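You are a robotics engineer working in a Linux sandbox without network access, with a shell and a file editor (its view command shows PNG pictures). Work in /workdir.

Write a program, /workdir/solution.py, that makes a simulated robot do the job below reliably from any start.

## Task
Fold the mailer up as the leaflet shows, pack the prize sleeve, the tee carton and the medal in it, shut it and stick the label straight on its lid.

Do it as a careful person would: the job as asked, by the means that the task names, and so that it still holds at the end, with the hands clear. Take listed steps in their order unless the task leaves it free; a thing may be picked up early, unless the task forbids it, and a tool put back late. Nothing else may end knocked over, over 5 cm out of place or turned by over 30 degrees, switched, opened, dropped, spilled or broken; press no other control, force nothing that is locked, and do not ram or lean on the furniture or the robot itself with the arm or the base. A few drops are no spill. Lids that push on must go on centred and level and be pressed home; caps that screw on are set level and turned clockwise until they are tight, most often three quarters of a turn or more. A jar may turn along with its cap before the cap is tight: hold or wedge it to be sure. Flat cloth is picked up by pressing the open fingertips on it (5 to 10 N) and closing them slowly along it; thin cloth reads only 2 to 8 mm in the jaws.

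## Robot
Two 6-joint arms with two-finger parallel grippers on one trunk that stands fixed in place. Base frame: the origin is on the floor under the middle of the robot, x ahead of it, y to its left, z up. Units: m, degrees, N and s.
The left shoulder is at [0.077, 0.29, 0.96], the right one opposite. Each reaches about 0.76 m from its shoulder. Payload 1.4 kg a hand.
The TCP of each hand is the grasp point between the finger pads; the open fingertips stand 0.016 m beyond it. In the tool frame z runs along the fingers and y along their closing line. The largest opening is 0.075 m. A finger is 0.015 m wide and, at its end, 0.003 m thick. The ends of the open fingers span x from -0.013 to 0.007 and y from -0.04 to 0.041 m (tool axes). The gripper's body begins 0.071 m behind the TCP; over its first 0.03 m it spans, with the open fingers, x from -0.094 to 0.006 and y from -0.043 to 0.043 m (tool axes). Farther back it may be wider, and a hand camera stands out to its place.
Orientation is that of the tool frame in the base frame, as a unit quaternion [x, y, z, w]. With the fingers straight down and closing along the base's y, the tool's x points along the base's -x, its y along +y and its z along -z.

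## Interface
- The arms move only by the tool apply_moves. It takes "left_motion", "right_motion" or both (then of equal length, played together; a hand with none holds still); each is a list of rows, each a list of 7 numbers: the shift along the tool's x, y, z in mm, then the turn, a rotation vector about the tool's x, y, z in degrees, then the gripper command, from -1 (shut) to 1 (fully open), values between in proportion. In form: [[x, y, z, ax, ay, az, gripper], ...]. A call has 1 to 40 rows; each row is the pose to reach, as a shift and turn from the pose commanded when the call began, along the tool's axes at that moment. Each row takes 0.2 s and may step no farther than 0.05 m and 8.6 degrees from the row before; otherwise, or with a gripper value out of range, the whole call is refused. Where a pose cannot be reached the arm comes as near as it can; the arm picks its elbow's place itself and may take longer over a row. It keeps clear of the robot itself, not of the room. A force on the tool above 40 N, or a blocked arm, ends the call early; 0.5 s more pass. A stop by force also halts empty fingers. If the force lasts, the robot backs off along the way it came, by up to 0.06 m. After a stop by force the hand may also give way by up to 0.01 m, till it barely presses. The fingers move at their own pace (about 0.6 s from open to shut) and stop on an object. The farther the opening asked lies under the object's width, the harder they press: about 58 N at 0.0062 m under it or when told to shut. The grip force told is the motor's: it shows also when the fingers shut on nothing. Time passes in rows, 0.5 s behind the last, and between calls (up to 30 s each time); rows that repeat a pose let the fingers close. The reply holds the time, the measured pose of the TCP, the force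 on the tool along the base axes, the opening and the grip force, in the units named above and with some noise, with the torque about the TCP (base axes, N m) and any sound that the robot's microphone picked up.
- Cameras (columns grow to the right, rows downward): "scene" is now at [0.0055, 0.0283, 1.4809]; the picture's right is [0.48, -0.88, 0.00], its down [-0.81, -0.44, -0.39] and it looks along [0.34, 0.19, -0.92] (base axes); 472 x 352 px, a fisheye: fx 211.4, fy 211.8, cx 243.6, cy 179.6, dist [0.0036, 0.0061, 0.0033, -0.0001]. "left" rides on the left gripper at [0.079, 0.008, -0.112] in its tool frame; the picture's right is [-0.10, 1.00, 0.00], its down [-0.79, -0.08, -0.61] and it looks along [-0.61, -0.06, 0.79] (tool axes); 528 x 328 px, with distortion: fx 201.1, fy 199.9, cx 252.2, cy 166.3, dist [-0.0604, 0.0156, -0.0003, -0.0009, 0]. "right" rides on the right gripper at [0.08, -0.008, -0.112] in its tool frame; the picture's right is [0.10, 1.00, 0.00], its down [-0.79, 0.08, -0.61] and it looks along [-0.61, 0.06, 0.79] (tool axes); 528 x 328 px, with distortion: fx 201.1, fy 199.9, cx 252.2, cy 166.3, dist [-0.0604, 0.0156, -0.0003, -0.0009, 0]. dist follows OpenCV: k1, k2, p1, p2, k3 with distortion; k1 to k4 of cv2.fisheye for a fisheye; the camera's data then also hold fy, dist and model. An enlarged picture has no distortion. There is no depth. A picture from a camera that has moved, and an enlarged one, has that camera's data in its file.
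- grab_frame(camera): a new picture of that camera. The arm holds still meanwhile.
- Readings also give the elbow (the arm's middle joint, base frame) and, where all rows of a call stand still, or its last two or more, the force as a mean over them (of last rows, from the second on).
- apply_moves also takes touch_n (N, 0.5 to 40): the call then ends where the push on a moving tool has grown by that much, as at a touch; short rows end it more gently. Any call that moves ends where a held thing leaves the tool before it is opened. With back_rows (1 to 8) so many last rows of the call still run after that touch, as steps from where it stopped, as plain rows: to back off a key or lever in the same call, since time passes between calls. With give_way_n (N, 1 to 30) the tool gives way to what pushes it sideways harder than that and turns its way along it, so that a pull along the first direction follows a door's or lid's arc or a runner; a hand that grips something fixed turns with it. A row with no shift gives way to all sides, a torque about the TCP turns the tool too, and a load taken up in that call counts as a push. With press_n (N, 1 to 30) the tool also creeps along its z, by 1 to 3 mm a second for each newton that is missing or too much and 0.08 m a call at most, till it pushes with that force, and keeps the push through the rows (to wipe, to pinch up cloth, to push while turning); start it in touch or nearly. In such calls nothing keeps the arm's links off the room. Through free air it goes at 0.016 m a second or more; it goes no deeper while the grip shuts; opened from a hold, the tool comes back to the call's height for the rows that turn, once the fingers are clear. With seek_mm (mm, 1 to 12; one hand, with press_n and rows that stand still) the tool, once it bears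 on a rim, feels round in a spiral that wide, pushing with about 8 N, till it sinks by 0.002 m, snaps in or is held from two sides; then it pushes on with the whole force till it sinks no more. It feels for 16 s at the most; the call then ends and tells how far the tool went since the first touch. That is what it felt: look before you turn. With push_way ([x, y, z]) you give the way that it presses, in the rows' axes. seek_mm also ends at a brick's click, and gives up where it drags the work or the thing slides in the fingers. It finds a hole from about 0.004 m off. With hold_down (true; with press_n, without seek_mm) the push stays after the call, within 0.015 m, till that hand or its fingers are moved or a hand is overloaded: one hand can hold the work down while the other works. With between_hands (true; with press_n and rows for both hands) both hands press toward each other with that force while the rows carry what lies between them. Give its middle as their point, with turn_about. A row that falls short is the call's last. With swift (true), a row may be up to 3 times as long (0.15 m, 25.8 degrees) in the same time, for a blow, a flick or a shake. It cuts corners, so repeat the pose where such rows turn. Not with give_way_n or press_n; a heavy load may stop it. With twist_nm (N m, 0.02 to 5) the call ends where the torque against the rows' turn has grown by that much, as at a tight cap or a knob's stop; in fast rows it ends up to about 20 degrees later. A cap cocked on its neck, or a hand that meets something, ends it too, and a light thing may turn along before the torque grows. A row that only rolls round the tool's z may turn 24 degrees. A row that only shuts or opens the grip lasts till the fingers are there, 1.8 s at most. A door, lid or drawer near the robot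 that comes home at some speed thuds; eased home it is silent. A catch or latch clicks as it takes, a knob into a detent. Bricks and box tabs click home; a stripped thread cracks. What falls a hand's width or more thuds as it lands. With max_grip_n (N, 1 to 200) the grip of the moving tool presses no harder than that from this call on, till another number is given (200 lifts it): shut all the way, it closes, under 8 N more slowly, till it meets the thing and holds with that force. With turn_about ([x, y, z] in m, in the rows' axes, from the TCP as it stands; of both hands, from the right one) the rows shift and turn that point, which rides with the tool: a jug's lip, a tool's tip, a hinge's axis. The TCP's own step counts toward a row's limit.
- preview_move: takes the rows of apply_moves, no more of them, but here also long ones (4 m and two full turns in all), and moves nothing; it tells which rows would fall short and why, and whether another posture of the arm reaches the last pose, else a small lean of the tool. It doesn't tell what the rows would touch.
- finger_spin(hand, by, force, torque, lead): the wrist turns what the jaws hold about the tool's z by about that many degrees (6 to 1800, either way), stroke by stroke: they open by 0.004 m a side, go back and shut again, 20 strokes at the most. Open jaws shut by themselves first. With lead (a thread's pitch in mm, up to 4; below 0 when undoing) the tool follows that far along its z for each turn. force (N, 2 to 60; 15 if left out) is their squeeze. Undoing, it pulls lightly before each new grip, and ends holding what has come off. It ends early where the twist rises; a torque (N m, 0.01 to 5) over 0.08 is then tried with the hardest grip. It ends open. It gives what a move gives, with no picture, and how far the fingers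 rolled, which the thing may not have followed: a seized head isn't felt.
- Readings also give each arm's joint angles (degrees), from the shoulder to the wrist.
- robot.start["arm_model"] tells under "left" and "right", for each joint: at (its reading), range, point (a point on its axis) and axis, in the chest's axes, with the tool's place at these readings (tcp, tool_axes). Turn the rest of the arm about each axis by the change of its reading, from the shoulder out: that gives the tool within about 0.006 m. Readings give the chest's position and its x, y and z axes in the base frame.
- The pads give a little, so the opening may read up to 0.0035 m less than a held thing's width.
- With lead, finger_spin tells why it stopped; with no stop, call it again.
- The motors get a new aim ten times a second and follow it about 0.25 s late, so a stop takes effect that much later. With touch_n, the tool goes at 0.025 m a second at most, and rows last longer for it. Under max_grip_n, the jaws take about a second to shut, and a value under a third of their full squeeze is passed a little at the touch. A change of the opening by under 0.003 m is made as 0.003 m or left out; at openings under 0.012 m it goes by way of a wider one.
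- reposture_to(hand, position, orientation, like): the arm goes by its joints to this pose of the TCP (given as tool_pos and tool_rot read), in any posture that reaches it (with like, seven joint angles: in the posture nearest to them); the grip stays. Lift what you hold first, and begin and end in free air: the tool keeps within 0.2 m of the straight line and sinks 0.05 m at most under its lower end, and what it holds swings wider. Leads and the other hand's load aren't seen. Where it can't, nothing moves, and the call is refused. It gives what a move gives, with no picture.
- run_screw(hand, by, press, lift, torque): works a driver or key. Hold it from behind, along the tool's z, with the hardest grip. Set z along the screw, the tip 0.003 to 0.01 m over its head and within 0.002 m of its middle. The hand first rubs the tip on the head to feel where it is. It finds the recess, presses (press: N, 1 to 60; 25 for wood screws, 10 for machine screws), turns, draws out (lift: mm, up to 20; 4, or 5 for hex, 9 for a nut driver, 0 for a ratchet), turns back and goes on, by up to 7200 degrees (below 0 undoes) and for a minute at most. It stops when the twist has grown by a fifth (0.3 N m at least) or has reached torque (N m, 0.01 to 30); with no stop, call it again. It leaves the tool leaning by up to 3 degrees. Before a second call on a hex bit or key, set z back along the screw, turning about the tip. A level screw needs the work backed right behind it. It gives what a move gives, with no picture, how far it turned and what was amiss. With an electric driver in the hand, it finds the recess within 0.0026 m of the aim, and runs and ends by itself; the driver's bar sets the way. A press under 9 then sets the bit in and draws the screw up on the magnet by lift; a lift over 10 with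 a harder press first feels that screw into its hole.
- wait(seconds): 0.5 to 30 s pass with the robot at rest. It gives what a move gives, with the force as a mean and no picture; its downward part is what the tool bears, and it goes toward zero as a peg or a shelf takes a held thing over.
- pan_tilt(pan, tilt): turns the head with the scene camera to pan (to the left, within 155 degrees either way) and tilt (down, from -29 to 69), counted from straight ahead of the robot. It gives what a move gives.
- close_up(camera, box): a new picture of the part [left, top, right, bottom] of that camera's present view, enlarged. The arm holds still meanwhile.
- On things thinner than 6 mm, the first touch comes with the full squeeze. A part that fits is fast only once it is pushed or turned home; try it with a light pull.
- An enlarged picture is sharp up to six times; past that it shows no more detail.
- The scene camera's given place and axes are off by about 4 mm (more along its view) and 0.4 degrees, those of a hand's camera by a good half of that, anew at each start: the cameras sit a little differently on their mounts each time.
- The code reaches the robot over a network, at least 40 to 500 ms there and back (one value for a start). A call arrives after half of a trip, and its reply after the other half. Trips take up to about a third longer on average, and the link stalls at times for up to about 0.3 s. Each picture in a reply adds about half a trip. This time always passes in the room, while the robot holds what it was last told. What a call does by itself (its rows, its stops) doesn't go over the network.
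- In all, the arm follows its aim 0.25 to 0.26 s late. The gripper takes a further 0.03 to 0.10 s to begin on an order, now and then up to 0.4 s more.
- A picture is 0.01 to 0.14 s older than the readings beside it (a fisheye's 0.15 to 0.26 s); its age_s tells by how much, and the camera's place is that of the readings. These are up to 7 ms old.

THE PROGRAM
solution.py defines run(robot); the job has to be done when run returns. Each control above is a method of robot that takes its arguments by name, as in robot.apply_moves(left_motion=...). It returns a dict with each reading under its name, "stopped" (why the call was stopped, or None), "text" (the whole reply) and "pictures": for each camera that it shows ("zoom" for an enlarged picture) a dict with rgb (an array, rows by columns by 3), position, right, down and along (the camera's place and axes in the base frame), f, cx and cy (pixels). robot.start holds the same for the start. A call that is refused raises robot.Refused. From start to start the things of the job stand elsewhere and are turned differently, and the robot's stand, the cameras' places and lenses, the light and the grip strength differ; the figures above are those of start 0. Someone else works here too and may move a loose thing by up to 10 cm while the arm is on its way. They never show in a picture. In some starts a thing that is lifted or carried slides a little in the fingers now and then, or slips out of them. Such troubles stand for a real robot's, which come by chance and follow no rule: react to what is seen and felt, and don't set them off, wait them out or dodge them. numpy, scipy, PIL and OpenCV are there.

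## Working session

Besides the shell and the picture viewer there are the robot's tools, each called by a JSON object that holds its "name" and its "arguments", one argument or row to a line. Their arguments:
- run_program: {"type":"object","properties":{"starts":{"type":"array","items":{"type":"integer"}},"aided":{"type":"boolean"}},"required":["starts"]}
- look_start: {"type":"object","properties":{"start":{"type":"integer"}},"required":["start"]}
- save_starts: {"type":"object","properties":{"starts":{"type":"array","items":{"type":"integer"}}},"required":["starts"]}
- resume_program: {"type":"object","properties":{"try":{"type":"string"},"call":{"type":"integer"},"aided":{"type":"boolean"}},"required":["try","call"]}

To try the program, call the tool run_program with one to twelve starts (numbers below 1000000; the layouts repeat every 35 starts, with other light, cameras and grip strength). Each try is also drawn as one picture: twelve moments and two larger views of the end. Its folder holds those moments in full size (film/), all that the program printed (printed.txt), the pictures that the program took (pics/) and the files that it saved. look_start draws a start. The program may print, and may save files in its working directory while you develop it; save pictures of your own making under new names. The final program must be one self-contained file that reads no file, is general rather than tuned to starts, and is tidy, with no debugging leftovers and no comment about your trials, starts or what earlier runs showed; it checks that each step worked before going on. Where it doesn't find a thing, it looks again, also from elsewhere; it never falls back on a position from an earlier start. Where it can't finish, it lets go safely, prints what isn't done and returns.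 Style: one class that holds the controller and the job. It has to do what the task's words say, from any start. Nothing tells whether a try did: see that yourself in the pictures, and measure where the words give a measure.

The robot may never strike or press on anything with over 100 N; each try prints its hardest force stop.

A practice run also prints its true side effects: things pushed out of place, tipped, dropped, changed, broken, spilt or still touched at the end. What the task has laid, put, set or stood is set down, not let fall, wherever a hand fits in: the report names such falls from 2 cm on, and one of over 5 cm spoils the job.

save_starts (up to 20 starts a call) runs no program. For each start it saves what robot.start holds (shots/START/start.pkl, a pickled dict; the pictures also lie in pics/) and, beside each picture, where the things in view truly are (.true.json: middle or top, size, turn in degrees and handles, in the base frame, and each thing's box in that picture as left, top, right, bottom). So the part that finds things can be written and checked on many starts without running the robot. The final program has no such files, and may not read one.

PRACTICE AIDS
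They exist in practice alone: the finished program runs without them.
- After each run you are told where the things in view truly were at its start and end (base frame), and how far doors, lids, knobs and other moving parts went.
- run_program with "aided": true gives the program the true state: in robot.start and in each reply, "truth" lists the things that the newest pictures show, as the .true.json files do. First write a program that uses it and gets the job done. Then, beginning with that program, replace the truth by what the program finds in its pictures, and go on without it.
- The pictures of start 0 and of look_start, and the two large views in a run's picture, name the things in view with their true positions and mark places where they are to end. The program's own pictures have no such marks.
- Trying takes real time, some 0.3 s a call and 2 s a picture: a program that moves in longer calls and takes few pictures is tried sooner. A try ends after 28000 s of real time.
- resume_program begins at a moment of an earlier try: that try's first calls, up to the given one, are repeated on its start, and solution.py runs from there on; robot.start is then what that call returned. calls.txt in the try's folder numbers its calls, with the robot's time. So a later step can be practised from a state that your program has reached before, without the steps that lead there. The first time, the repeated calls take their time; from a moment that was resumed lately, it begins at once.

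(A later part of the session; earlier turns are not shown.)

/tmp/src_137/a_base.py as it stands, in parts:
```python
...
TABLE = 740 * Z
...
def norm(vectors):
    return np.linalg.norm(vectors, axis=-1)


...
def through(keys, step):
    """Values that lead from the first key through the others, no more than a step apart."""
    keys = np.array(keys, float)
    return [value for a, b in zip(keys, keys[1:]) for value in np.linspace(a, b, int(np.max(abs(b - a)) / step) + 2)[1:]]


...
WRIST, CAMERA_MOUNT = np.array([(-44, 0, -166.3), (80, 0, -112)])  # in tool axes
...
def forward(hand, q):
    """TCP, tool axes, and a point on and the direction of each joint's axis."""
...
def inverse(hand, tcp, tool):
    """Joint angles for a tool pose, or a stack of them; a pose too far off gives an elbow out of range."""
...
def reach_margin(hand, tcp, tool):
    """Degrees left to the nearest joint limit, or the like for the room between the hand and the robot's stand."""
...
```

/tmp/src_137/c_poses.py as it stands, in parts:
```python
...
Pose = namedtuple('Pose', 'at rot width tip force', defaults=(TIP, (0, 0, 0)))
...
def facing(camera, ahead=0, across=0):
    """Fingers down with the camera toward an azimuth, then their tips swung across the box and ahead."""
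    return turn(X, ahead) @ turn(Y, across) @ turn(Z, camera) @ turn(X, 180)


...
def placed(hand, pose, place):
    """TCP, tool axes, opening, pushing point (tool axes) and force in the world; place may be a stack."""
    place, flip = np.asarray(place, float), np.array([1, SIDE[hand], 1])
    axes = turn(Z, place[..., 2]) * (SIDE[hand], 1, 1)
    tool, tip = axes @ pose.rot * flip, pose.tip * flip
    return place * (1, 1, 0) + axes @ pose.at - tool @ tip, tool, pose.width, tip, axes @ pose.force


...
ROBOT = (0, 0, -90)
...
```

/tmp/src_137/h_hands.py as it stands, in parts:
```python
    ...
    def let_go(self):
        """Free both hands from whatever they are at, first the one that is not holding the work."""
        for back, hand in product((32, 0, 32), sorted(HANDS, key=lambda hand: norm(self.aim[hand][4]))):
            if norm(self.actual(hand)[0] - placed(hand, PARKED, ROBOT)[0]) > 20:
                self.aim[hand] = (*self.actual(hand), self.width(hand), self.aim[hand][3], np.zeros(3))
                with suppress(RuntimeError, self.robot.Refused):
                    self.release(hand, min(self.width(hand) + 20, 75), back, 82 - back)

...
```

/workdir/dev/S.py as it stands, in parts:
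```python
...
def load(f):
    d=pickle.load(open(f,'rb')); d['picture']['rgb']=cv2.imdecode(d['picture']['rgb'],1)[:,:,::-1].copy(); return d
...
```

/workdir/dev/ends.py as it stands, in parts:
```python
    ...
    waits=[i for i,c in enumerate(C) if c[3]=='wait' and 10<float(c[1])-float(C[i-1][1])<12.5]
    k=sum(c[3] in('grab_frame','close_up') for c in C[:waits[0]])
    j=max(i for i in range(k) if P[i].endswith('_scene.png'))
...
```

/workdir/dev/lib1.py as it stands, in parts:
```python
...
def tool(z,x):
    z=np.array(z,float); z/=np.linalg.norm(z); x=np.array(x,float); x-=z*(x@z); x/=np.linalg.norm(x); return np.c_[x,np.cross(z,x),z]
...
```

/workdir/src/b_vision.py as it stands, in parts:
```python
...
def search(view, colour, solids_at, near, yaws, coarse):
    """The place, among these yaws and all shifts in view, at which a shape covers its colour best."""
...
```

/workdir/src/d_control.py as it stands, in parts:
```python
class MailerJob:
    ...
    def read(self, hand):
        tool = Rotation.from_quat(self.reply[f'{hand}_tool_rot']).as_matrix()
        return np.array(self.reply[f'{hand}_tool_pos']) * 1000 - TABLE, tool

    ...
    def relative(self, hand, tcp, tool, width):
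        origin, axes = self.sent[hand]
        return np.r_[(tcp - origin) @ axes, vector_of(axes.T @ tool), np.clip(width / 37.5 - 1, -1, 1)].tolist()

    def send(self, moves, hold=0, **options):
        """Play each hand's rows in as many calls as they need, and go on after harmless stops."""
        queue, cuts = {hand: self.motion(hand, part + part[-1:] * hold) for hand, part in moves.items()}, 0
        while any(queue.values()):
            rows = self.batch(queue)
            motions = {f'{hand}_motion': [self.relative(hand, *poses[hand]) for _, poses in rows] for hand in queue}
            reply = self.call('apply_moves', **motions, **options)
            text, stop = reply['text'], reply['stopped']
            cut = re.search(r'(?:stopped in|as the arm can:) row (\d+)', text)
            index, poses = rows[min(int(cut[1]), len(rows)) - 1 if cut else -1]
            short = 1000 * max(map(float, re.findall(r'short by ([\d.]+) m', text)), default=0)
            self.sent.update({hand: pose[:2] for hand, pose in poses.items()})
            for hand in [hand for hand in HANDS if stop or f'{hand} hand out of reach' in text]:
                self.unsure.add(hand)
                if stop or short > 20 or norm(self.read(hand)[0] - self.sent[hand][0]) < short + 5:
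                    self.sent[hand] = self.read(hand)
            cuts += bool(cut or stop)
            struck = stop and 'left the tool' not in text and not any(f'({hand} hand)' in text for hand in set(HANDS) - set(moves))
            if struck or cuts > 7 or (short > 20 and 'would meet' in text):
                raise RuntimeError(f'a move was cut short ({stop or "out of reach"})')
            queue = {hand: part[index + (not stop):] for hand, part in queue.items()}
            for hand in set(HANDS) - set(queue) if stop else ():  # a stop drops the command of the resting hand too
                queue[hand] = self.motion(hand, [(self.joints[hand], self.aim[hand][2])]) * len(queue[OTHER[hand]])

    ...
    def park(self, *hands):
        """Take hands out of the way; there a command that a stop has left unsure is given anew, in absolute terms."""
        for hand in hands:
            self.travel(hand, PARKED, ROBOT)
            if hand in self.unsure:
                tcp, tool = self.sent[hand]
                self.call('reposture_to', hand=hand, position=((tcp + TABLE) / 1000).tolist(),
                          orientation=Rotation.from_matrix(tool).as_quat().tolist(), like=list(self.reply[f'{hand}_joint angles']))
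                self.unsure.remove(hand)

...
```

```bash
cd /workdir && cat src/e_calib.py; cut -d' ' -f1,2,4 runs/143_start380/calls.txt | sed 's/apply_moves/m/; s/grab_frame/g/; s/close_up/z/; s/reposture_to/R/' | tr '\n' '|'; grep -n "def reach_margin" -A16 src/a_base.py; grep -n "def arms_apart" -B12 -A8 src/a_base.py; dev/mk stop=3 tries=3
```

```text
    # ------------------------------------------------------------ calibration

    def camera_error(self, view, pivot, spread):
        """Shift and turn of a camera that lay its view on the flat blank, their covariance, and how well they do."""
        blank = mailer_solids(self.box, {})

        def seen(error):
            rot = matrix_of(error[3:])
            return [[((face - pivot - error[:3]) @ rot + pivot, printed) for face, printed in solid] for solid in blank]

        return fit(view, colour_map(view, 'mailer'), seen, np.zeros(6), spread, (30, 20, 12, 7, 4, 2.5, 1.5))

    def calibration_poses(self, hand, count):
        """Poses well above the things from which the hand sees the blank and that tell most about the arm."""
        random, (centres, radii) = np.random.default_rng(0), hand_spheres(75)
        blank = to_world(self.box, [(x * s, y, 0) for s in (-1, 1) for x, y in ((200, 0), (110, -95), (115, 160), (55, 245))])
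        middle = to_local(ROBOT, blank.mean(0)) * (SIDE[hand], 1, 1)
        options = []
        for _ in range(2500):
            rot = facing(*random.uniform((-170, -35, -25), (20, 45, 45)))
            pose = Pose(middle + random.uniform((-80, -160, 90), (200, 60, 150)), rot, 75)
            tcp, tool = placed(hand, pose, ROBOT)[:2]
            balls = centres @ tool.T + tcp
            x, y, z = ((blank - tcp) @ tool - CAMERA_MOUNT).T
            ahead, upward = 0.79 * z - 0.61 * x, 0.79 * x + 0.61 * z
            in_view = (abs(y) < 1.25 * ahead) & (abs(upward) < 0.8 * ahead) & (upward + 0.8 * abs(y) > 0.15 * ahead)
            if in_view.sum() >= 5 and reach_margin(hand, tcp, tool) > 7 and (balls[:, 2] - radii).min() > 88 \
                    and (self.room(balls, {}) - radii).min() > 30:
                options.append((pose, error_basis(hand, inverse(hand, tcp, tool))))
        chosen, covariance, noise = [], np.diag(ERROR_SPREAD ** 2), np.diag([1, 1, 1, 0.06, 0.06, 0.06])
        for _ in range(min(count, len(options))):
            pose, basis = options.pop(np.argmax([np.linalg.det(b @ covariance @ b.T + noise) for _, b in options]))
            covariance -= covariance @ basis.T @ np.linalg.solve(basis @ covariance @ basis.T + noise, basis @ covariance)
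            chosen.append(pose)
        return sorted(chosen, key=lambda pose: atan(pose.rot[0, 0], -pose.rot[1, 0]))

    def calibrate(self, hand):
        """Learn the arm's errors from its camera's views of the flat blank."""
        information = np.diag(ERROR_SPREAD ** -2)
        evidence, used, before = information @ ERROR_MEAN, 0, self.box
        for pose in self.calibration_poses(hand, 9):
            self.travel(hand, pose, ROBOT)
            view = self.view(hand, outline_points(mailer_solids(self.box, {})), 40)
            basis = error_basis(hand, inverse(hand, *self.read(hand)))
            expected = basis @ self.errors[hand]
            error, covariance, matched = self.camera_error(view, self.read(hand)[0] + expected[:3], [20] * 3 + [6] * 3)
            if matched > 0.6:
                weight = basis.T @ np.linalg.inv(covariance + np.diag([0.4] * 3 + [0.12] * 3) ** 2)
                information, evidence = information + weight @ basis, evidence + weight @ (expected + error)
                self.errors[hand], used = np.linalg.solve(information, evidence), used + 1
        self.park(hand)
        self.watch()
        if used < 5 or norm((self.box - before) * (1, 1, 3)) > 3:
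            raise RuntimeError('the blank was not seen well, or was moved meanwhile')

1 2.0 m|2 5.3 m|3 6.0 R|4 8.1 m|5 12.2 m|6 13.0 R|7 14.2 pan_tilt|8 14.2 g|9 14.3 g|10 14.6 z|11 14.8 z|12 15.0 g|13 15.2 z|14 15.3 g|15 15.4 z|16 15.5 g|17 15.6 z|18 15.8 g|19 15.9 z|20 19.7 m|21 19.8 g|22 23.5 m|23 23.6 g|24 26.7 m|25 26.8 g|26 31.0 m|27 31.0 g|28 35.8 m|29 35.9 g|30 38.6 m|31 38.7 g|32 42.3 m|33 42.3 g|34 44.2 m|35 45.0 m|36 45.0 g|37 46.0 m|38 46.8 m|39 47.5 m|40 48.3 m|41 49.1 m|42 49.8 m|43 50.6 m|44 51.3 m|45 52.7 m|46 54.1 m|47 54.9 m|48 56.3 m|49 57.7 m|50 59.1 m|51 60.5 m|52 61.3 m|53 62.6 m|54 64.1 m|55 65.5 m|56 66.9 m|57 67.6 m|58 69.0 m|59 71.6 m|60 73.0 m|61 74.4 m|62 75.2 m|63 76.5 m|64 79.3 m|65 80.7 m|66 82.0 m|67 82.8 m|68 84.2 m|69 86.9 m|70 88.3 m|71 89.7 m|72 90.5 m|73 92.1 m|74 94.9 m|75 96.3 m|76 97.7 m|77 98.5 m|78 99.9 m|125:def reach_margin(hand, tcp, tool):
126-    """Degrees left to the nearest joint limit, or the like for the room between the hand and the robot's stand."""
127-    q = inverse(hand, tcp, tool)
128-    margin = np.minimum(q - JOINT_RANGE[0], JOINT_RANGE[1] - q).min(-1)
129-    for centre, radius in ((WRIST, 52), (WRIST + 90 * Z, 63), (CAMERA_MOUNT, 38), (0 * Z, 30)):
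130-        beyond = (tcp + tool @ centre)[..., ::2] - STAND
131-        margin = np.minimum(margin, (norm(np.maximum(beyond, 0)) - radius) / 3)
132-    return margin
133-
134-
135-def nearest_joints(hand, tcp, tool, tip):
136-    """Joint angles within their ranges; at a limit the tool leans, but its tip keeps its place."""
137-    q, limits = inverse(hand, tcp, tool), JOINT_RANGE + [[1], [-1]]
138-    for _ in range(4 * (q != np.clip(q, *limits)).any()):
139-        q = np.clip(q, *limits)
140-        at, rot, pivots, axes = forward(hand, q)
141-        slopes = np.c_[np.radians(np.cross(axes, at + rot @ tip - pivots)), axes / 3].T
145-
146-def arm_points(hand, tcp, tool, push=0):
147-    """Points from the middle of the upper arm to the wrist, as they are commanded for a downward push."""
148-    q = inverse(hand, tcp, tool)
149-    plane, pitches = turn(Z, SIDE[hand] * q[..., 0]), np.cumsum(q[..., 1:4], -1) - (0, atan(60, 245), 0)
150-    shoulder, spans = (60, -300 * SIDE[hand], 220) + 20 * plane[..., 0], (264, 252, 74) * sin(pitches)
151-    levers = np.sum((tcp - shoulder) * plane[..., 0], -1, keepdims=True) - np.cumsum(spans, -1) + spans
152-    links = plane[..., None, :, :] @ turn(Y, pitches + np.cumsum(push * levers / STIFFNESS[1:4], -1)) @ Z
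153-    lengths = np.clip(np.subtract.outer([134, 199, 264, 356, 446, 516, 553, 590], [0, 264, 516]), 0, (264, 252, 74))
154-    return shoulder[..., None, :] + lengths @ links
155-
156-
157:def arms_apart(one, other):
158-    """The room between two arms' points beyond what the robot insists on."""
159-    return (norm(one[..., None, :] - other[..., None, :, :]) - ARM_GUARD).min((-2, -1))
160-
161-
162-def error_basis(hand, q):
163-    """True less read tool pose (shift, turn) for a unit of each joint offset, sag, base and camera error."""
164-    tcp, tool, pivots, axes = forward(hand, q)
165-
```

{"name": "run_program", "arguments": {
  "starts": [380],
  "aided": true
}}

```text
start 380: the program ran to its end; ended at 64 s after 54 calls; force stops 0; side effects: none; picture: runs/144_start380/film.png
truly, at the start (base frame, m): mailer middle [0.269, 0.039, 0.741], turned -91.0 degrees; prize sleeve middle [0.471, 0.275, 0.761], turned 7.0 degrees; mailer inside top [0.273, 0.039, 0.743], turned -91.0 degrees; tee carton middle [0.309, 0.345, 0.749], turned 149.0 degrees; medal middle [0.26, -0.24, 0.749], turned -134.0 degrees; label middle [0.516, -0.263, 0.804], turned -101.0 degrees; mailer left back ear middle [0.346, 0.139, 0.741], turned to 0.0 degrees (shut 90.0, open 0.0); mailer left lid wing middle [0.423, 0.13, 0.741], turned to 0.0 degrees (shut 90.0, open 0.0); mailer left outer wall middle [0.27, 0.151, 0.741], turned to -0.0 degrees (shut 90.0, open 0.0); mailer left wall top middle [0.27, 0.183, 0.741], turned to -0.0 degrees (shut 90.0, open 0.0); mailer left inner wall middle [0.271, 0.214, 0.741], turned to -0.0 degrees (shut 90.0, open 0.0); mailer back wall middle [0.346, 0.038, 0.741], turned to -0.0 degrees (shut 90.0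, open 0.0); mailer lid middle [0.422, 0.037, 0.741], turned to -0.0 degrees (shut 90.0, open 0.0); mailer right wall top middle [0.267, -0.105, 0.741], turned to -0.0 degrees (shut 90.0, open 0.0); mailer right outer wall middle [0.267, -0.073, 0.741], turned to -0.0 degrees (shut 90.0, open 0.0); mailer right inner wall middle [0.267, -0.136, 0.741], turned to -0.0 degrees (shut 90.0, open 0.0)
truly, at the end (base frame, m): mailer middle [0.269, 0.039, 0.741], turned -91.0 degrees; prize sleeve middle [0.471, 0.275, 0.761], turned 7.0 degrees; mailer inside top [0.273, 0.039, 0.743], turned -91.0 degrees; medal middle [0.26, -0.24, 0.749], turned -134.0 degrees; label middle [0.516, -0.263, 0.804], turned -101.0 degrees; mailer left inner wall middle [0.271, 0.214, 0.741], turned to -0.0 degrees (shut 90.0, open 0.0); mailer left front ear middle [0.194, 0.141, 0.741], turned to -0.0 degrees (shut 90.0, open 0.0); mailer left wall top middle [0.27, 0.183, 0.741], turned to -0.0 degrees (shut 90.0, open 0.0); mailer left outer wall middle [0.27, 0.151, 0.741], turned to -0.0 degrees (shut 90.0, open 0.0); mailer left back ear middle [0.346, 0.139, 0.741], turned to 0.0 degrees (shut 90.0, open 0.0); mailer front wall middle [0.192, 0.04, 0.741], turned to -0.0 degrees (shut 90.0, open 0.0); mailer back wall middle [0.346, 0.038, 0.741], turned to -0.0 degrees (shut 90.0, open 0.0); mailer left lid wing middle [0.423, 0.13, 0.741], turned to 0.0 degrees (shut 90.0, open 0.0); mailer right front ear middle [0.192, -0.061, 0.741], turned to -0.0 degrees (shut 90.0, open 0.0); mailer lid middle [0.422, 0.037, 0.741], turned to -0.0 degrees (shut 90.0, open 0.0); mailer right outer wall middle [0.267, -0.073, 0.741], turned to -0.0 degrees (shut 90.0, open 0.0)
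truly, parts that move: mailer left back ear turns from 90 (shut) to 0 (open) degrees: 0 at the start, 0 to 0 on the way, 0 at the end; mailer left lid wing turns from 90 (shut) to 0 (open) degrees: 0 at the start, 0 to 0 on the way, 0 at the end; mailer left outer wall turns from 90 (shut) to 0 (open) degrees: -0 at the start, -0 to -0 on the way, -0 at the end; mailer left wall top turns from 90 (shut) to 0 (open) degrees: -0 at the start, -0 to -0 on the way, -0 at the end; mailer left inner wall turns from 90 (shut) to 0 (open) degrees: -0 at the start, -0 to -0 on the way, -0 at the end; mailer back wall turns from 90 (shut) to 0 (open) degrees: -0 at the start, -0 to -0 on the way, -0 at the end; mailer lid turns from 90 (shut) to 0 (open) degrees: -0 at the start, -0 to -0 on the way, -0 at the end; mailer right wall top turns from 90 (shut) to 0 (open) degrees: -0 at the start, -0 to -0 on the way, -0 at the end
retry 44 calibrating the left arm : a move was cut short (out of reach)
retry 49 calibrating the left arm : a move was cut short (out of reach)
retry 54 calibrating the left arm : a move was cut short (out of reach)
halt at 1
```

```bash
cd /workdir && W=300 dev/lg 144_start380 0 999 | head -40; cut -c1-170 runs/144_start380/moves.txt | head -30
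```

```text
6 == STEP 0 finding the things
10 watch [255.7 32.6 -91.2] m0.75 err [-13.3 -6.4 -0.2] B=4 L=-4
13 measure sleeve scene [459. 265.8 -83.9] err [-12. -9.2 -0.9]
15 measure tee carton scene [ 298. 335.5 -121.4] err [-11. -9.5 -0.4]
17 measure medal scene [ 244.4 -244.5 45.1] err [-15.6 -4.5 -0.9]
19 measure label scene [ 499.9 -271.1 -101.7] err [-16.1 -8.1 -0.7]
19 == STEP 1 calibrating the left arm
34 ! calibrate>travel left (row 6: the arm would meet the robot's body; short by 0.009 m and 2.0 degrees)
35 ! calibrate>travel left (row 1: the arm would meet the robot's body; short by 0.011 m and 2.0 degrees)
37 ! calibrate>travel left (row 1: the arm would meet the robot's body; short by 0.014 m and 5.0 degrees)
38 ! calibrate>travel left (row 1: the arm would meet the robot's body; short by 0.01 m and 5.0 degrees)
39 ! calibrate>travel left (row 1: the arm would meet the robot's body; short by 0.013 m and 8.0 degrees)
40 ! calibrate>travel left (row 1: the arm would meet the robot's body; short by 0.01 m and 7.0 degrees)
41 ! calibrate>travel left (row 1: the arm would meet the robot's body; short by 0.011 m and 8.0 degrees)
42 ! calibrate>travel left (row 1: the arm would meet the robot's body; short by 0.008 m and 7.0 degrees)
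43 ! calibrate>travel left (row 1: the arm would meet the robot's body; short by 0.008 m and 8.0 degrees)
44 ! calibrate>travel left (row 1: the arm would meet the robot's body; short by 0.006 m and 7.0 degrees)
44 FAILED calibrating the left arm : a move was cut short (out of reach)
45 ! let_go>release>draw_off left (row 4: the arm would meet the robot's body; short by 0.024 m and 0.0 degrees)
46 ! let_go>release>draw_off left (row 4: the arm would meet the robot's body; short by 0.017 m and 0.0 degrees)
47 ! let_go>release>draw_off left (row 1: the arm would meet the robot's body; short by 0.03 m and 0.0 degrees)
48 ! let_go>release>draw_off left (row 4: the arm would meet the robot's body; short by 0.025 m and 0.0 degrees)
48 == STEP 1 calibrating the left arm
49 ! calibrate>travel left (row 1: the arm would meet the robot's body; short by 0.037 m and 3.0 degrees)
49 FAILED calibrating the left arm : a move was cut short (out of reach)
50 ! let_go>release>draw_off left (row 4: the arm would meet the robot's body; short by 0.022 m and 1.0 degrees)
51 ! let_go>release>draw_off left (row 4: the arm would meet the robot's body; short by 0.015 m and 0.0 degrees)
52 ! let_go>release>draw_off left (row 1: the arm would meet the robot's body; short by 0.03 m and 0.0 degrees)
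53 ! let_go>release>draw_off left (row 4: the arm would meet the robot's body; short by 0.024 m and 0.0 degrees)
53 == STEP 1 calibrating the left arm
54 ! calibrate>travel left (row 1: the arm would meet the robot's body; short by 0.035 m and 3.0 degrees)
54 FAILED calibrating the left arm : a move was cut short (out of reach)
54 END real 59 cpu 6
1 let_go>release>draw_off l tip  lag [-0.4  0.6 -1.7] w 75.0 F [ 3. -1.  1.]
2 let_go>release>park>travel l tip  lag [-0.9  1.1  1. ] w 75.0 F [ 2.  1. -0.]
4 let_go>release>draw_off r tip  lag [-1.9 -1.8 -1.7] w 75.0 F [ 1. -0. -1.]
5 let_go>release>park>travel r tip  lag [-0.2 -0.4 -0.6] w 75.0 F [ 1. -0.  1.]
20 calibrate>travel l tip [114.2 -27.3 147.1] lag [0.5 0.5 0.2] w 75.0 F [ 0. -1.  1.]
22 calibrate>travel l tip [187.3 -41.6 143.2] lag [ 0.2  0.2 -0.2] w 75.0 F [-1. -1.  0.]
24 calibrate>travel l tip [-75.1 102.8 129. ] lag [-1.6 -1.2  0. ] w 75.0 F [-2.  1. -0.]
26 calibrate>travel l tip [-69.8 -37.1 133.5] lag [-0.5  0.4 -1.2] w 75.0 F [1. 2. 0.]
28 calibrate>travel l tip [155.7 104.7 135.1] lag [-0.3  0.2 -0.5] w 75.0 F [ 0.  0. -1.]
30 calibrate>travel l tip [ -9.6  91.4 101.5] lag [-1.5 -0.2  1. ] w 75.0 F [-1.  1.  0.]
32 calibrate>travel l tip [172.5  32.1 103.3] lag [-1.5  0.1 -0.5] w 75.0 F [ 1. -1.  0.]
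34 calibrate>travel l tip [183.5 -74.1 150.5] lag [ 7.5 -1.4  3.6] w 75.0 F [ 2. -0.  1.]
35 calibrate>travel l tip [183.5 -74.  150.6] lag [ 7.6 -1.4  3.7] w 75.0 F [1. 0. 1.]
37 calibrate>travel l tip [183.5 -76.2 150.5] lag [-1.2 50.3  5.4] w 75.0 F [ 0. -0. -0.]
38 calibrate>travel l tip [183.5 -76.2 150.5] lag [-1.2 50.3  5.4] w 75.0 F [ 0.  0. -0.]
39 calibrate>travel l tip [183.5 -76.2 150.5] lag [-1.2 50.3  5.4] w 75.0 F [0. 0. 0.]
40 calibrate>travel l tip [183.5 -76.2 150.5] lag [-1.2 50.3  5.4] w 75.0 F [ 1. -0.  1.]
41 calibrate>travel l tip [183.5 -76.2 150.5] lag [-1.2 50.3  5.4] w 75.0 F [-0.  0.  1.]
42 calibrate>travel l tip [183.5 -76.2 150.5] lag [-1.2 50.3  5.4] w 75.0 F [0. 0. 1.]
43 calibrate>travel l tip [183.5 -76.2 150.5] lag [-1.2 50.3  5.4] w 75.0 F [ 1. -0.  0.]
44 calibrate>travel l tip [183.5 -76.2 150.5] lag [-1.2 50.3  5.4] w 75.0 F [ 0. -1.  0.]
45 let_go>release>draw_off l tip [183.5 -76.2 150.5] lag [  3.2 -20.8 -74.1] w 75.0 F [-0. -0. -1.]
46 let_go>release>draw_off l tip [183.5 -76.2 150.5] lag [  0.   0. -82.] w 75.0 F [ 0. -1.  1.]
47 let_go>release>draw_off l tip [183.5 -76.2 150.5] lag [  0.   0. -82.] w 75.0 F [-0. -0.  0.]
48 let_go>release>draw_off l tip [182.7 -77.8 149.7] lag [  1.5 -21.5 -75. ] w 75.0 F [ 1. -0.  1.]
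49 calibrate>travel l tip [182.7 -77.8 149.7] lag [-42.1  79.    1.2] w 75.0 F [ 0. -1.  0.]
50 let_go>release>draw_off l tip [182.8 -77.4 150.2] lag [  3.7 -20.7 -73.6] w 75.0 F [ 2. -0. -1.]
51 let_go>release>draw_off l tip [182.5 -77.7 150.6] lag [ -0.4  -0.3 -81.6] w 75.0 F [ 0. -1.  0.]
52 let_go>release>draw_off l tip [182.4 -77.9 150.9] lag [ -0.5  -0.4 -81.2] w 75.0 F [ 0. -0. -1.]
53 let_go>release>draw_off l tip [181.8 -77.4 151.3] lag [  3.7 -21.4 -73.8] w 75.0 F [ 0. -0.  0.]
```

```bash
cd /workdir && grep -n "STAND\|^WRIST\|^CAMERA_MOUNT\|^ARM_GUARD\|^JOINT_RANGE" src/[a-w]_*.py | cut -c1-200; grep -n "def hand_spheres" -A14 src/a_base.py; cat dev/S.py; cat > /tmp/t.py <<'E'
exec(open('/workdir/dev/S.py').read())
for n in (33,36):
    d=load(f'/workdir/runs/144_start380/p_{n:04d}.pkl'); r=d['reply']
    tcp=np.array(r['left_tool_pos'])*1000-TABLE; tool=Rotation.from_quat(r['left_tool_rot']).as_matrix()
    print(n,tcp,r['left_joint angles'],np.array(r['left_elbow'])*1000-TABLE,'margin',reach_margin('left',tcp,tool), r['chest position'])
    for c in (WRIST,WRIST+90*Z,CAMERA_MOUNT,np.array([-94,0,-85.])): print('  ',c,tcp+tool@c)
    print(forward('left',inverse('left',tcp,tool))[2])
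E
python3 /tmp/t.py; grep -h "robot's body" runs/*/log.txt | sed 's/^[^!]*! //; s/(row.*//' | sort | uniq -c | sort -rn | head -20; grep -l "robot's body" runs/1[0-9][0-9]*/log.txt
```

```text
src/a_base.py:82:JOINT_RANGE = np.array([[-148, -88, 20, -88, 2, -118], [173, 118, 162, 88, 178, 118]])
src/a_base.py:85:WRIST, CAMERA_MOUNT = np.array([(-44, 0, -166.3), (80, 0, -112)])  # in tool axes
src/a_base.py:86:STAND = (156, 100)  # x and z of the upper front edge of the robot's stand
src/a_base.py:87:ARM_GUARD = np.add.outer(*[[52, 60, 74, 45, 57, 40, 55, 80]] * 2)  # the robot keeps the two arms' points so far apart
src/a_base.py:88:ARM_GUARD[5:, 5:] -= 45  # the wrists are kept apart by the poses themselves
src/a_base.py:130:        beyond = (tcp + tool @ centre)[..., ::2] - STAND
src/g_plan.py:28:        gaps = [self.room(points, self.fixtures()).min(1), points[..., 0].min(1) - max(self.edge - 80, STAND[0]),
178:def hand_spheres(width):
179-    """Centres (tool axes) and radii of balls that make up a hand."""
180-    fingers = [(x, s * (width / 2 + r / 2), 16 - back, r) for s in (-1, 1)
181-               for back, r in ((5, 7), (20, 9), (40, 13), (64, 18)) for x in (7 - r / 2, r / 2 - 13 - 0.7 * back)]
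182-    body = [(x, y, -90, 26) for x in (-74, -44, -14) for y in (-22, 22)] + [(-44, 0, z, 40) for z in (-130, -166, -200)]
183-    balls = np.array(fingers + body + [(18, 0, -126, 15), (44, 0, -126, 15), (84, 0, -118, 30)])
184-    return balls[:, :3], balls[:, 3]
185-
186-
187-# ---------------------------------------------------------------- the things
188-
189-CARD = 2.7
190-EAR = [(80, 52), (88, 54.5), (124, 55.5), (124, 88), (99.5, 102.5), (80, 104)]
191-FLAP = [(66.5, 200.6), (66.5, 228), (64.5, 238), (59.5, 245), (52, 250), (43, 251.5)]
192-FRONT = [(0, -96), (7, -98.5), (10.5, -106), (80, -106), (80, -104), (80, -52), (80, -49)]
import glob,pickle,json,os,sys
_src=''.join(open(f).read() for f in sorted(glob.glob('/workdir/src/[a-w]_*.py')))
exec(compile(_src,'src','exec'))
np.set_printoptions(precision=1,suppress=True,linewidth=200)
def load(f):
    d=pickle.load(open(f,'rb')); d['picture']['rgb']=cv2.imdecode(d['picture']['rgb'],1)[:,:,::-1].copy(); return d
def job(d):
    j=MailerJob.__new__(MailerJob); j.__dict__.update(d['state']); j.reply=d['reply']; return j
def save(name,imgs,cols=4,size=300):
    imgs=[cv2.resize(np.uint8(np.clip(i if i.ndim==3 else np.dstack([i*255]*3),0,255)),(size,size),interpolation=cv2.INTER_AREA if len(i)>size else cv2.INTER_LINEAR) for i in imgs]
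    while len(imgs)%cols: imgs.append(imgs[0]*0)
    cv2.imwrite(name,np.vstack([np.hstack(imgs[i:i+cols]) for i in range(0,len(imgs),cols)])[:,:,::-1])
import zlib,base64
def restore(run,ck=None,p=None):
    fs=sorted(glob.glob(f'/workdir/runs/{run}/ck_*.b64'))
    f=fs[1] if ck is None else [f for f in fs if int(f[-8:-4])<=ck][-1]
    s=pickle.loads(zlib.decompress(base64.b64decode(open(f).read()))); s['leaflet']=View(*s['leaflet'][0]),np.float64(s['leaflet'][1])
    j=MailerJob.__new__(MailerJob); j.__dict__.update(s)
    if p:
        d=pickle.load(open(f'/workdir/runs/{run}/p_{p:04d}.pkl','rb')); j.__dict__.update(d['state']); j.reply=d['reply']
    return j
33 [305.6 223.8 111. ] [-1.4, 16.2, 0.0, 122.5, 59.3, 47.4, -108.1] [154.1 302.1 473.9] margin 9.94261458637051 [0.0002, -0.0003, 0.96]
   [ -44.     0.  -166.3] [337.4 306.6 258.4]
   [-44.    0.  -76.3] [318.3 245.1 195.5]
   [  80.    0. -112.] [335.6 356.4 132.6]
   [-94.   0. -85.] [316.2 216.  237. ]
[[ 60.  300.  220. ]
 [ 80.  300.5 220. ]
 [153.7 302.2 473.5]
 [360.3 307.1 328.8]
 [337.4 306.6 258.4]
 [337.4 306.6 258.4]]
36 [193.7 236.3 164.5] [-3.7, -39.5, 0.0, 150.3, 64.0, 50.4, -98.0] [-88.  290.1 424. ] margin 11.718113332853505 [0.0002, -0.0003, 0.96]
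   [ -44.     0.  -166.3] [168.8 307.  319.3]
   [-44.    0.  -76.3] [178.8 250.3 250.2]
   [  80.    0. -112.] [192.7 368.9 201.3]
   [-94.   0. -85.] [170.6 217.  287.6]
[[ 60.  300.  220. ]
 [ 80.  301.3 220. ]
 [-87.9 290.4 423.5]
 [161.9 306.6 393. ]
 [168.8 307.  319.3]
 [168.8 307.  319.3]]
     14 right hand out of reach, approached as far as the arm can: row 1 
     14 let_go>release>draw_off right hand out of reach, approached as far as the arm can: row 1 
     11 calibrate>travel left hand out of reach, approached as far as the arm can: row 1 
      7 let_go>release>draw_off right hand out of reach, approached as far as the arm can: row 2 
      6 let_go>release>draw_off left hand out of reach, approached as far as the arm can: row 4 
      5 pack>pick>move right hand out of reach, approached as far as the arm can: row 1 
      5 let_go>release>draw_off right hand out of reach, approached as far as the arm can: row 4 
      5 fold_side>lift>pinch>move left hand out of reach, approached as far as the arm can: row 1 
      5 fold_front>hold_down>stage>push right hand out of reach, approached as far as the arm can: row 2 
      4 pack>pick>move right hand out of reach, approached as far as the arm can: row 3 
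      4 left hand out of reach, approached as far as the arm can: row 1 
      3 fold_side>lift>pinch>move left hand out of reach, approached as far as the arm can: row 8 
      3 fold_front>lift>move left hand out of reach, approached as far as the arm can: row 7 
      3 fold_front>hold_down>stage>push right hand out of reach, approached as far as the arm can: row 1 
      3 calibrate>travel right hand out of reach, approached as far as the arm can: row 4 
      2 let_go>release>draw_off left hand out of reach, approached as far as the arm can: row 1 
      2 left hand out of reach, approached as far as the arm can: row 9 
      2 fold_side>lift>pinch>move left hand out of reach, approached as far as the arm can: row 9 
      2 calibrate>travel right hand out of reach, approached as far as the arm can: row 1 
      1 right hand out of reach, approached as far as the arm can: row 6 
runs/105_start108/log.txt
runs/105_start116/log.txt
runs/107_start151/log.txt
runs/109_start166/log.txt
runs/109_start170/log.txt
runs/109_start171/log.txt
runs/110_start166/log.txt
runs/135_start186/log.txt
runs/136_start201/log.txt
runs/144_start380/log.txt
```

View /workdir/runs/144_start380/film.png

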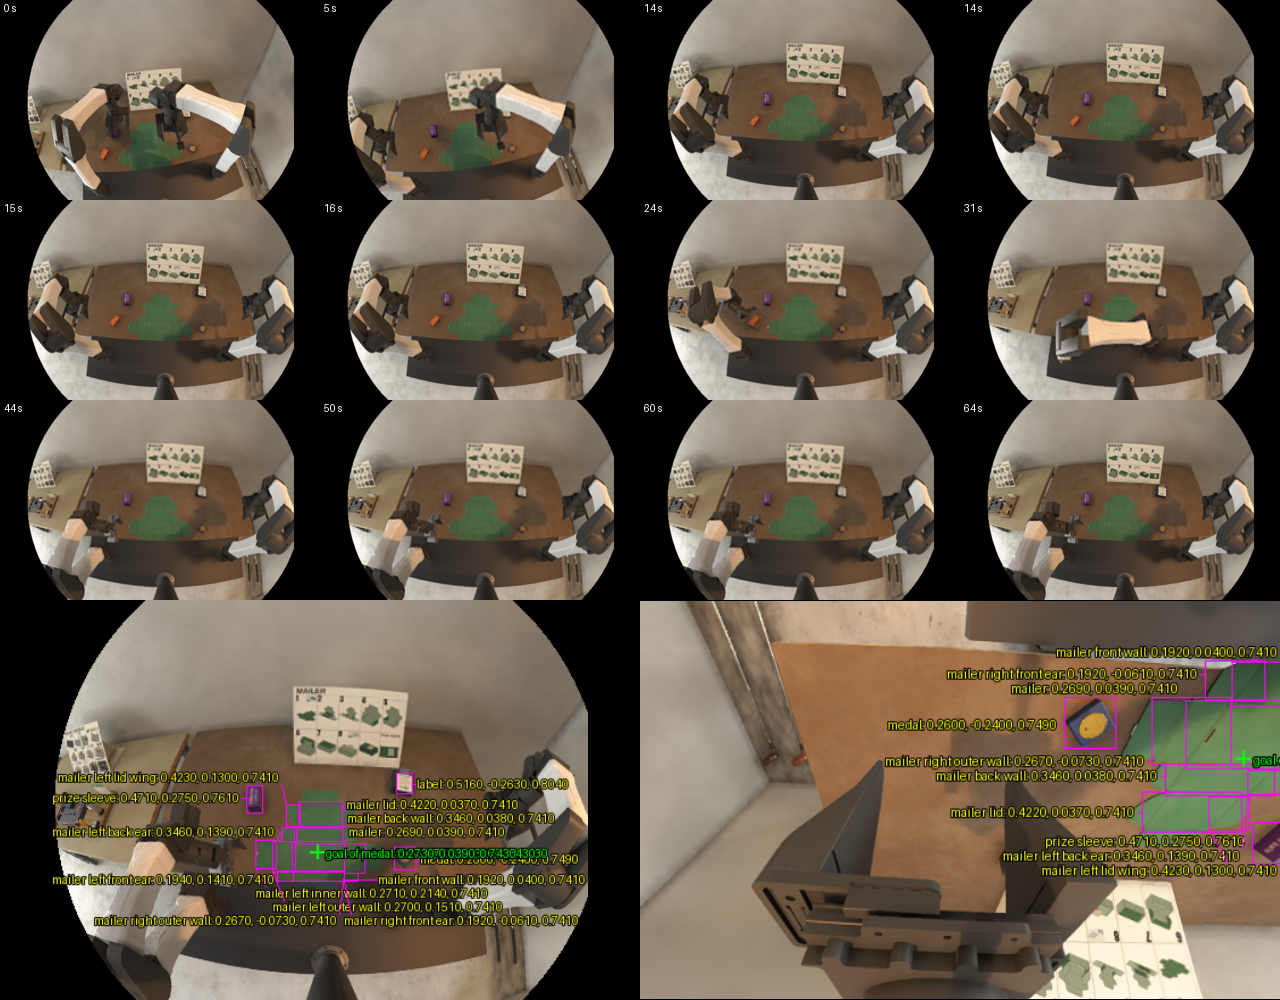

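```bash
cd /workdir && for r in 135_start186 136_start201; do grep "robot's body" runs/$r/log.txt | sed 's/hand out of reach, approached as far as the arm can//' | cut -c1-200 | head -4; done; for n in $(grep "robot's body" runs/135_start186/log.txt | sed 's/^\[\([0-9]*\).*/\1/' | head -2); do grep "^$n " runs/135_start186/moves.txt | cut -c1-150; done; for n in $(grep "robot's body" runs/136_start201/log.txt | sed 's/^\[\([0-9]*\).*/\1/' | head -2); do grep "^$n " runs/136_start201/moves.txt | cut -c1-150; done; grep -l preview src/x*.py dev/* 2>/dev/null; cat src/x8.py | head -30; grep -n "reach_margin" src/[b-w]_*.py | cut -c1-190
```

```text
[54 86s]   ! calibrate>travel right : row 4 (row 4: the arm would meet the robot's body; short by 0.004 m and 5.0 degrees)
[55 87s]   ! calibrate>travel right : row 1 (row 1: the arm would meet the robot's body; short by 0.004 m and 5.0 degrees)
[56 87s]   ! calibrate>travel right : row 1 (row 1: the arm would meet the robot's body; short by 0.005 m and 7.0 degrees)
[159 349s]   ! fold_front>lift>approach>travel left : row 20 (row 20: the arm would meet the robot's body; short by 0.012 m and 2.0 degrees)
54 calibrate>travel r tip [-229.3  180.4  127.6] lag [ -9.9 -54.7 -15.2] w 74.9 F [-2. -1.  0.]
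55 calibrate>travel r tip [-229.3  180.4  127.6] lag [ -9.9 -54.7 -15.2] w 74.9 F [ 0. -1. -0.]
159 fold_front>lift>approach>travel l tip [   5.5 -118.    71.5] lag [-29.   23.7  11. ] w 40.0 F [ 0. -1. -0.] r tip [165.4   1.2   0.8] lag [0.6 0.7
src/x2.py
src/x3.py
dev/e18.py
Dev.HOLD = False
_restore = Dev.restore
def restore(self, blob): _restore(self, blob); self.unsure = set(HANDS)
Dev.restore = restore
def trace(self, hand, pose):
    self.call('grab_frame', camera='left'); T = self.truth
    L, F = (T.get(n, {}).get('now', np.nan) for n in ('mailer lid', 'mailer tuck flap')); p = self.true_place('mailer')
    if p is None: p = self.true_place('mailer left outer wall')
    if getattr(self, 'p0', None) is None: self.p0 = p
    box = self.box + (p - self.p0 if p is not None else 0)
    w = self.width(hand); a, b = (self.where(hand, finger(s, w, 7), box) for s in (1, -1))
    rot, shift = folded('flap', (90.8, L, F)); r2, s2 = folded('lid', (90.8, L))
    self.say(f'L={L:.0f} T={F:.0f} w={w:.0f}/{pose.width:.0f} box', to_local(self.box, box * (1, 1, 0))[:2], 'front on flap', (a - shift) @ rot - (0, 200.6, 0), 'hind on lid', (b - s2) @ r2 - (0, 200.6, 0), 'lag', a - pose.at, 'push', pose.force)
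Dev.trace = trace
def _run(self, hand='right'):
    self.park(*HANDS)
    self.errors[hand][10:13] -= turn(Z, self.box[2]) @ list(map(float, Dev.TAG.split('/')))
    path = tucking(self.folds['lid'] + 1.6 * (self.folds['back'] - 90.5))
    self.travel('left', Pose((170, -10, 100), facing(0, 0, 45), 75))
    self.approach(hand, shifted(path[0], (70, -10, 35)))
    self.move(hand, shifted(path[0], (30, 5, 28)), shifted(path[0], (0, 4, 10)), path[0], step=12, hold=1, max_grip_n=20)
    self.move(hand, *path[:40])
    for i in range(40, len(path), 7):
        self.move(hand, *path[i:i + 7]); self.trace(hand, path[i:i + 7][-1])
Dev.run = _run
src/d_control.py:166:            margins = [reach_margin(hand, tcp, tool), arms_apart(arm_points(hand, tcp, tool), other_arm) / 3 - 8]
src/e_calib.py:27:            if in_view.sum() >= 5 and reach_margin(hand, tcp, tool) > 7 and (balls[:, 2] - radii).min() > 88 \
src/g_plan.py:21:            ease[live] = np.min([ease[live], reach_margin(hand, tcp, tool), gap / 2], 0)
```

```bash
cd /workdir && cat src/x3.py | cut -c1-220; cat > src/x13.py <<'E'
def _run(self):
    self.let_go(); rnd = np.random.default_rng(1); out = []
    hand = 'left'
    for k in range(170):
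        rot = facing(*rnd.uniform((-170, -35, -25), (20, 45, 45)))
        y, z = rnd.uniform(120, 450), rnd.uniform(0, 230)
        goal = lambda x: placed(hand, Pose(np.array([y, x, z]), rot, 75), ROBOT)[:2]
        qs = list(through([inverse(hand, *self.sent[hand]), inverse(hand, *goal(380))], 25))
        if len(qs) > 10 or not reach_margin(hand, *goal(380)) > 3 or not reach_margin(hand, *goal(300)) > 3: continue
        poses = [forward(hand, q)[:2] for q in qs] + [goal(x) for x in range(370, 120, -9)]
        poses = poses[:next((i for i, p in enumerate(poses) if i >= len(qs) and not reach_margin(hand, *p) > -2), 99)][:40]
        try: t = self.robot.preview_move(left_motion=[self.relative(hand, *p, 75) for p in poses])['text']
        except self.robot.Refused as e: t = 'REF ' + str(e)
        out.append((poses, t))
    pickle.dump(out, open('probe.pkl', 'wb')); print(len(out), out[0][1][:400])
Dev.run = _run
E
dev/mk x=x13.py
```

```text
def _run(self):
    rnd = np.random.default_rng(int(self.read('left')[0][0] * 10)); self.park('left', 'right'); out = []; t = time.time()
    while time.time() - t < 200:
        place = rnd.uniform((380, 40, -70), (480, 200, -25))
        hold = Pose((rnd.uniform(110, 170), 0, 0), facing(*rnd.uniform((-90, 0, 0), (0, 45, 30))), 0)
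        work = (scooping(FRONT_RIM) + [pinching(FRONT_RIM)])[rnd.integers(5)]
        H = placed('right', hold, place)[:2]; W = placed('left', work, place)[:2]
        way = np.array([rnd.uniform(-.5, .5), -1, rnd.uniform(0, .5)]); way /= norm(way); base = W[0] + rnd.uniform((-20, 0, 0), (20, 0, 60))
        L = [(base + way * d, W[1]) for d in [-170] + list(range(-130, 120, 8))]
        if reach_margin('right', *H) < 3 or min(reach_margin('left', *p) for p in L[:20]) < 2: continue
        def rows(h, P): return [np.r_[(p - self.sent[h][0]) @ self.sent[h][1], vector_of(self.sent[h][1].T @ r), 0].tolist() for p, r in P]
        try: r = self.robot.preview_move(left_motion=rows('left', [self.sent['left']] + L), right_motion=rows('right', [H] * (len(L) + 1)))
        except self.robot.Refused as e: log(e); continue
        out.append((H, L, r['text']))
    pickle.dump(out, open('prev.pkl', 'wb')); print(len(out))
Dev.run = _run
```

{"name": "run_program", "arguments": {
  "starts": [380],
  "aided": true
}}

```text
start 380: the program ran to its end; ended at 20 s after 121 calls; force stops 0; side effects: none; picture: runs/145_start380/film.png
truly, at the start (base frame, m): mailer middle [0.269, 0.039, 0.741], turned -91.0 degrees; prize sleeve middle [0.471, 0.275, 0.761], turned 7.0 degrees; mailer inside top [0.273, 0.039, 0.743], turned -91.0 degrees; tee carton middle [0.309, 0.345, 0.749], turned 149.0 degrees; medal middle [0.26, -0.24, 0.749], turned -134.0 degrees; label middle [0.516, -0.263, 0.804], turned -101.0 degrees; mailer left back ear middle [0.346, 0.139, 0.741], turned to 0.0 degrees (shut 90.0, open 0.0); mailer left lid wing middle [0.423, 0.13, 0.741], turned to 0.0 degrees (shut 90.0, open 0.0); mailer left outer wall middle [0.27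, 0.151, 0.741], turned to -0.0 degrees (shut 90.0, open 0.0); mailer left wall top middle [0.27, 0.183, 0.741], turned to -0.0 degrees (shut 90.0, open 0.0); mailer left inner wall middle [0.271, 0.214, 0.741], turned to -0.0 degrees (shut 90.0, open 0.0); mailer back wall middle [0.346, 0.038, 0.741], turned to -0.0 degrees (shut 90.0, open 0.0); mailer lid middle [0.422, 0.037, 0.741], turned to -0.0 degrees (shut 90.0, open 0.0); mailer right wall top middle [0.267, -0.105, 0.741], turned to -0.0 degrees (shut 90.0, open 0.0); mailer right outer wall middle [0.267, -0.073, 0.741], turned to -0.0 degrees (shut 90.0, open 0.0); mailer right inner wall middle [0.267, -0.136, 0.741], turned to -0.0 degrees (shut 90.0, open 0.0)
truly, at the end (base frame, m): mailer middle [0.269, 0.039, 0.741], turned -91.0 degrees; prize sleeve middle [0.471, 0.275, 0.761], turned 7.0 degrees; mailer inside top [0.273, 0.039, 0.743], turned -91.0 degrees; tee carton middle [0.309, 0.345, 0.749], turned 149.0 degrees; medal middle [0.26, -0.24, 0.749], turned -134.0 degrees; label middle [0.516, -0.263, 0.804], turned -101.0 degrees; mailer left inner wall middle [0.271, 0.214, 0.741], turned to -0.0 degrees (shut 90.0, open 0.0); mailer left wall top middle [0.27, 0.183, 0.741], turned to -0.0 degrees (shut 90.0, open 0.0); mailer left outer wall middle [0.27, 0.151, 0.741], turned to -0.0 degrees (shut 90.0, open 0.0); mailer left front ear middle [0.194, 0.141, 0.741], turned to -0.0 degrees (shut 90.0, open 0.0); mailer right inner wall middle [0.267, -0.136, 0.741], turned to -0.0 degrees (shut 90.0, open 0.0); mailer left back ear middle [0.346, 0.139, 0.741], turned to 0.0 degrees (shut 90.0, open 0.0); mailer right wall top middle [0.267, -0.105, 0.741], turned to -0.0 degrees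 (shut 90.0, open 0.0); label block middle [0.543, -0.268, 0.772], turned -101.0 degrees; mailer left lid wing middle [0.423, 0.13, 0.741], turned to 0.0 degrees (shut 90.0, open 0.0); mailer right outer wall middle [0.267, -0.073, 0.741], turned to -0.0 degrees (shut 90.0, open 0.0)
truly, parts that move: mailer left back ear turns from 90 (shut) to 0 (open) degrees: 0 at the start, 0 to 0 on the way, 0 at the end; mailer left lid wing turns from 90 (shut) to 0 (open) degrees: 0 at the start, 0 to 0 on the way, 0 at the end; mailer left outer wall turns from 90 (shut) to 0 (open) degrees: -0 at the start, -0 to -0 on the way, -0 at the end; mailer left wall top turns from 90 (shut) to 0 (open) degrees: -0 at the start, -0 to -0 on the way, -0 at the end; mailer left inner wall turns from 90 (shut) to 0 (open) degrees: -0 at the start, -0 to -0 on the way, -0 at the end; mailer back wall turns from 90 (shut) to 0 (open) degrees: -0 at the start, -0 to -0 on the way, -0 at the end; mailer lid turns from 90 (shut) to 0 (open) degrees: -0 at the start, -0 to -0 on the way, -0 at the end; mailer right wall top turns from 90 (shut) to 0 (open) degrees: -0 at the start, -0 to -0 on the way, -0 at the end
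115 left hand would fall short: row 20, 21, 22, 23 (row 20: the arm would meet the robot's body; short by 0.008 m and 0.0 degrees; no clear posture reaches the last pose from here)
```

```bash
cd /workdir && cat > /tmp/t.py <<'E'
exec(open('/workdir/dev/S.py').read())
from scipy.optimize import least_squares
out=pickle.load(open('/workdir/runs/145_start380/probe.pkl','rb'))
bad=[];ok=[]
for poses,t in out:
    m=re.search(r'\(row (\d+): the arm would meet',t)
    if m: bad.append(poses[int(m[1])-1]); ok+=poses[max(int(m[1])-4,0):int(m[1])-1]
    elif 'fall short' not in t: ok+=poses[-2:]
    else: print(t[:150])
S=np.array([80,300,220.])
pts=[WRIST,WRIST+90*Z,CAMERA_MOUNT,0*Z]
rows=[]
for tcp,tool in bad:
    rows.append([reach_margin('left',tcp,tool),*tcp,*[norm(tcp+tool@c-S) for c in pts]])
rows=np.array(sorted(rows)); print(len(bad),len(out)); print(rows[rows[:,0]>1][::2].round())
pickle.dump((bad,ok),open('/tmp/probe.pkl','wb'))
E
python3 /tmp/t.py
```

```text
left hand would fall short: row 29, 30, 31 (row 29: joint 4 at its end (1 is at the shoulder); short by 0.01 m and 0.0 degrees; no clear posture reach
left hand would fall short: row 27, 28 (row 27: joint 4 at its end (1 is at the shoulder); short by 0.005 m and 0.0 degrees; no clear posture reaches 
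left hand would fall short: row 21 (row 21: joint 6 at its end (1 is at the shoulder); short by 0.005 m and 0.0 degrees; no clear posture reaches the 
left hand would fall short: row 29 (row 29: joint 4 at its end (1 is at the shoulder); short by 0.01 m and 0.0 degrees; no clear posture reaches the l
left hand would fall short: row 18 (row 18: joint 4 at its end (1 is at the shoulder); short by 0.004 m and 0.0 degrees; no clear posture reaches the 
76 115
[[  1. 132. 155. 133. 209. 195.  80. 177.]
 [  1. 194. 128. 132. 133. 165. 197. 225.]
 [  2. 242. 398. 151. 143. 173.  79. 202.]
 [  2. 193. 256.  96. 174. 169.  98. 173.]
 [  2. 191. 408. 112. 212. 204.  84. 189.]
 [  3. 197. 239.  84. 204. 185. 177. 189.]
 [  3. 196. 123.  75. 286. 280. 155. 256.]
 [  3. 217. 416.  20. 169. 215. 208. 269.]
 [  4. 197. 206.  80. 199. 185. 210. 205.]
 [  4. 186. 197. 129. 160. 143. 183. 173.]
 [  4. 235. 239. 117. 168. 182.  80. 196.]
 [  4. 208. 125.  82. 273. 271. 171. 257.]
 [  5. 219. 149.  52. 188. 224. 195. 265.]
 [  5. 201. 251. 103. 168. 164. 115. 175.]
 [  5. 215. 380.  86. 140. 160. 171. 206.]
 [  5. 201. 249.  83. 166. 168. 143. 190.]
 [  5. 202. 131.  55. 308. 297. 176. 266.]
 [  6. 218. 427.  32. 192. 211. 260. 265.]
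 [  6. 201. 155. 116. 249. 231. 176. 216.]
 [  6. 183. 252. 174. 105.  90.  88. 123.]
 [  7. 208. 151. 103. 216. 222. 148. 228.]
 [  8. 155. 179. 233. 114. 103. 131. 143.]
 [  8. 209. 436.  77. 185. 197. 216. 236.]
 [ 10. 189. 269. 148. 168. 144.  74. 134.]
 [ 10. 211. 184. 200. 152. 162.  52. 176.]
 [ 10. 253. 256. 136. 168. 183.  85. 198.]
 [ 11. 181. 295. 159. 165. 125. 122. 118.]
 [ 12. 142. 168. 180. 141. 113. 182. 152.]
 [ 15. 174. 232. 174. 185. 150.  85. 125.]
 [ 16. 149. 198. 205. 199. 162.  75. 124.]
 [ 17. 271. 302. 192. 185. 191.  74. 193.]
 [ 18. 190. 338. 226. 159. 120. 120. 116.]
 [ 22. 222. 259. 173. 194. 175.  61. 155.]
 [ 24. 180. 176. 203. 196. 177.  82. 160.]]
```

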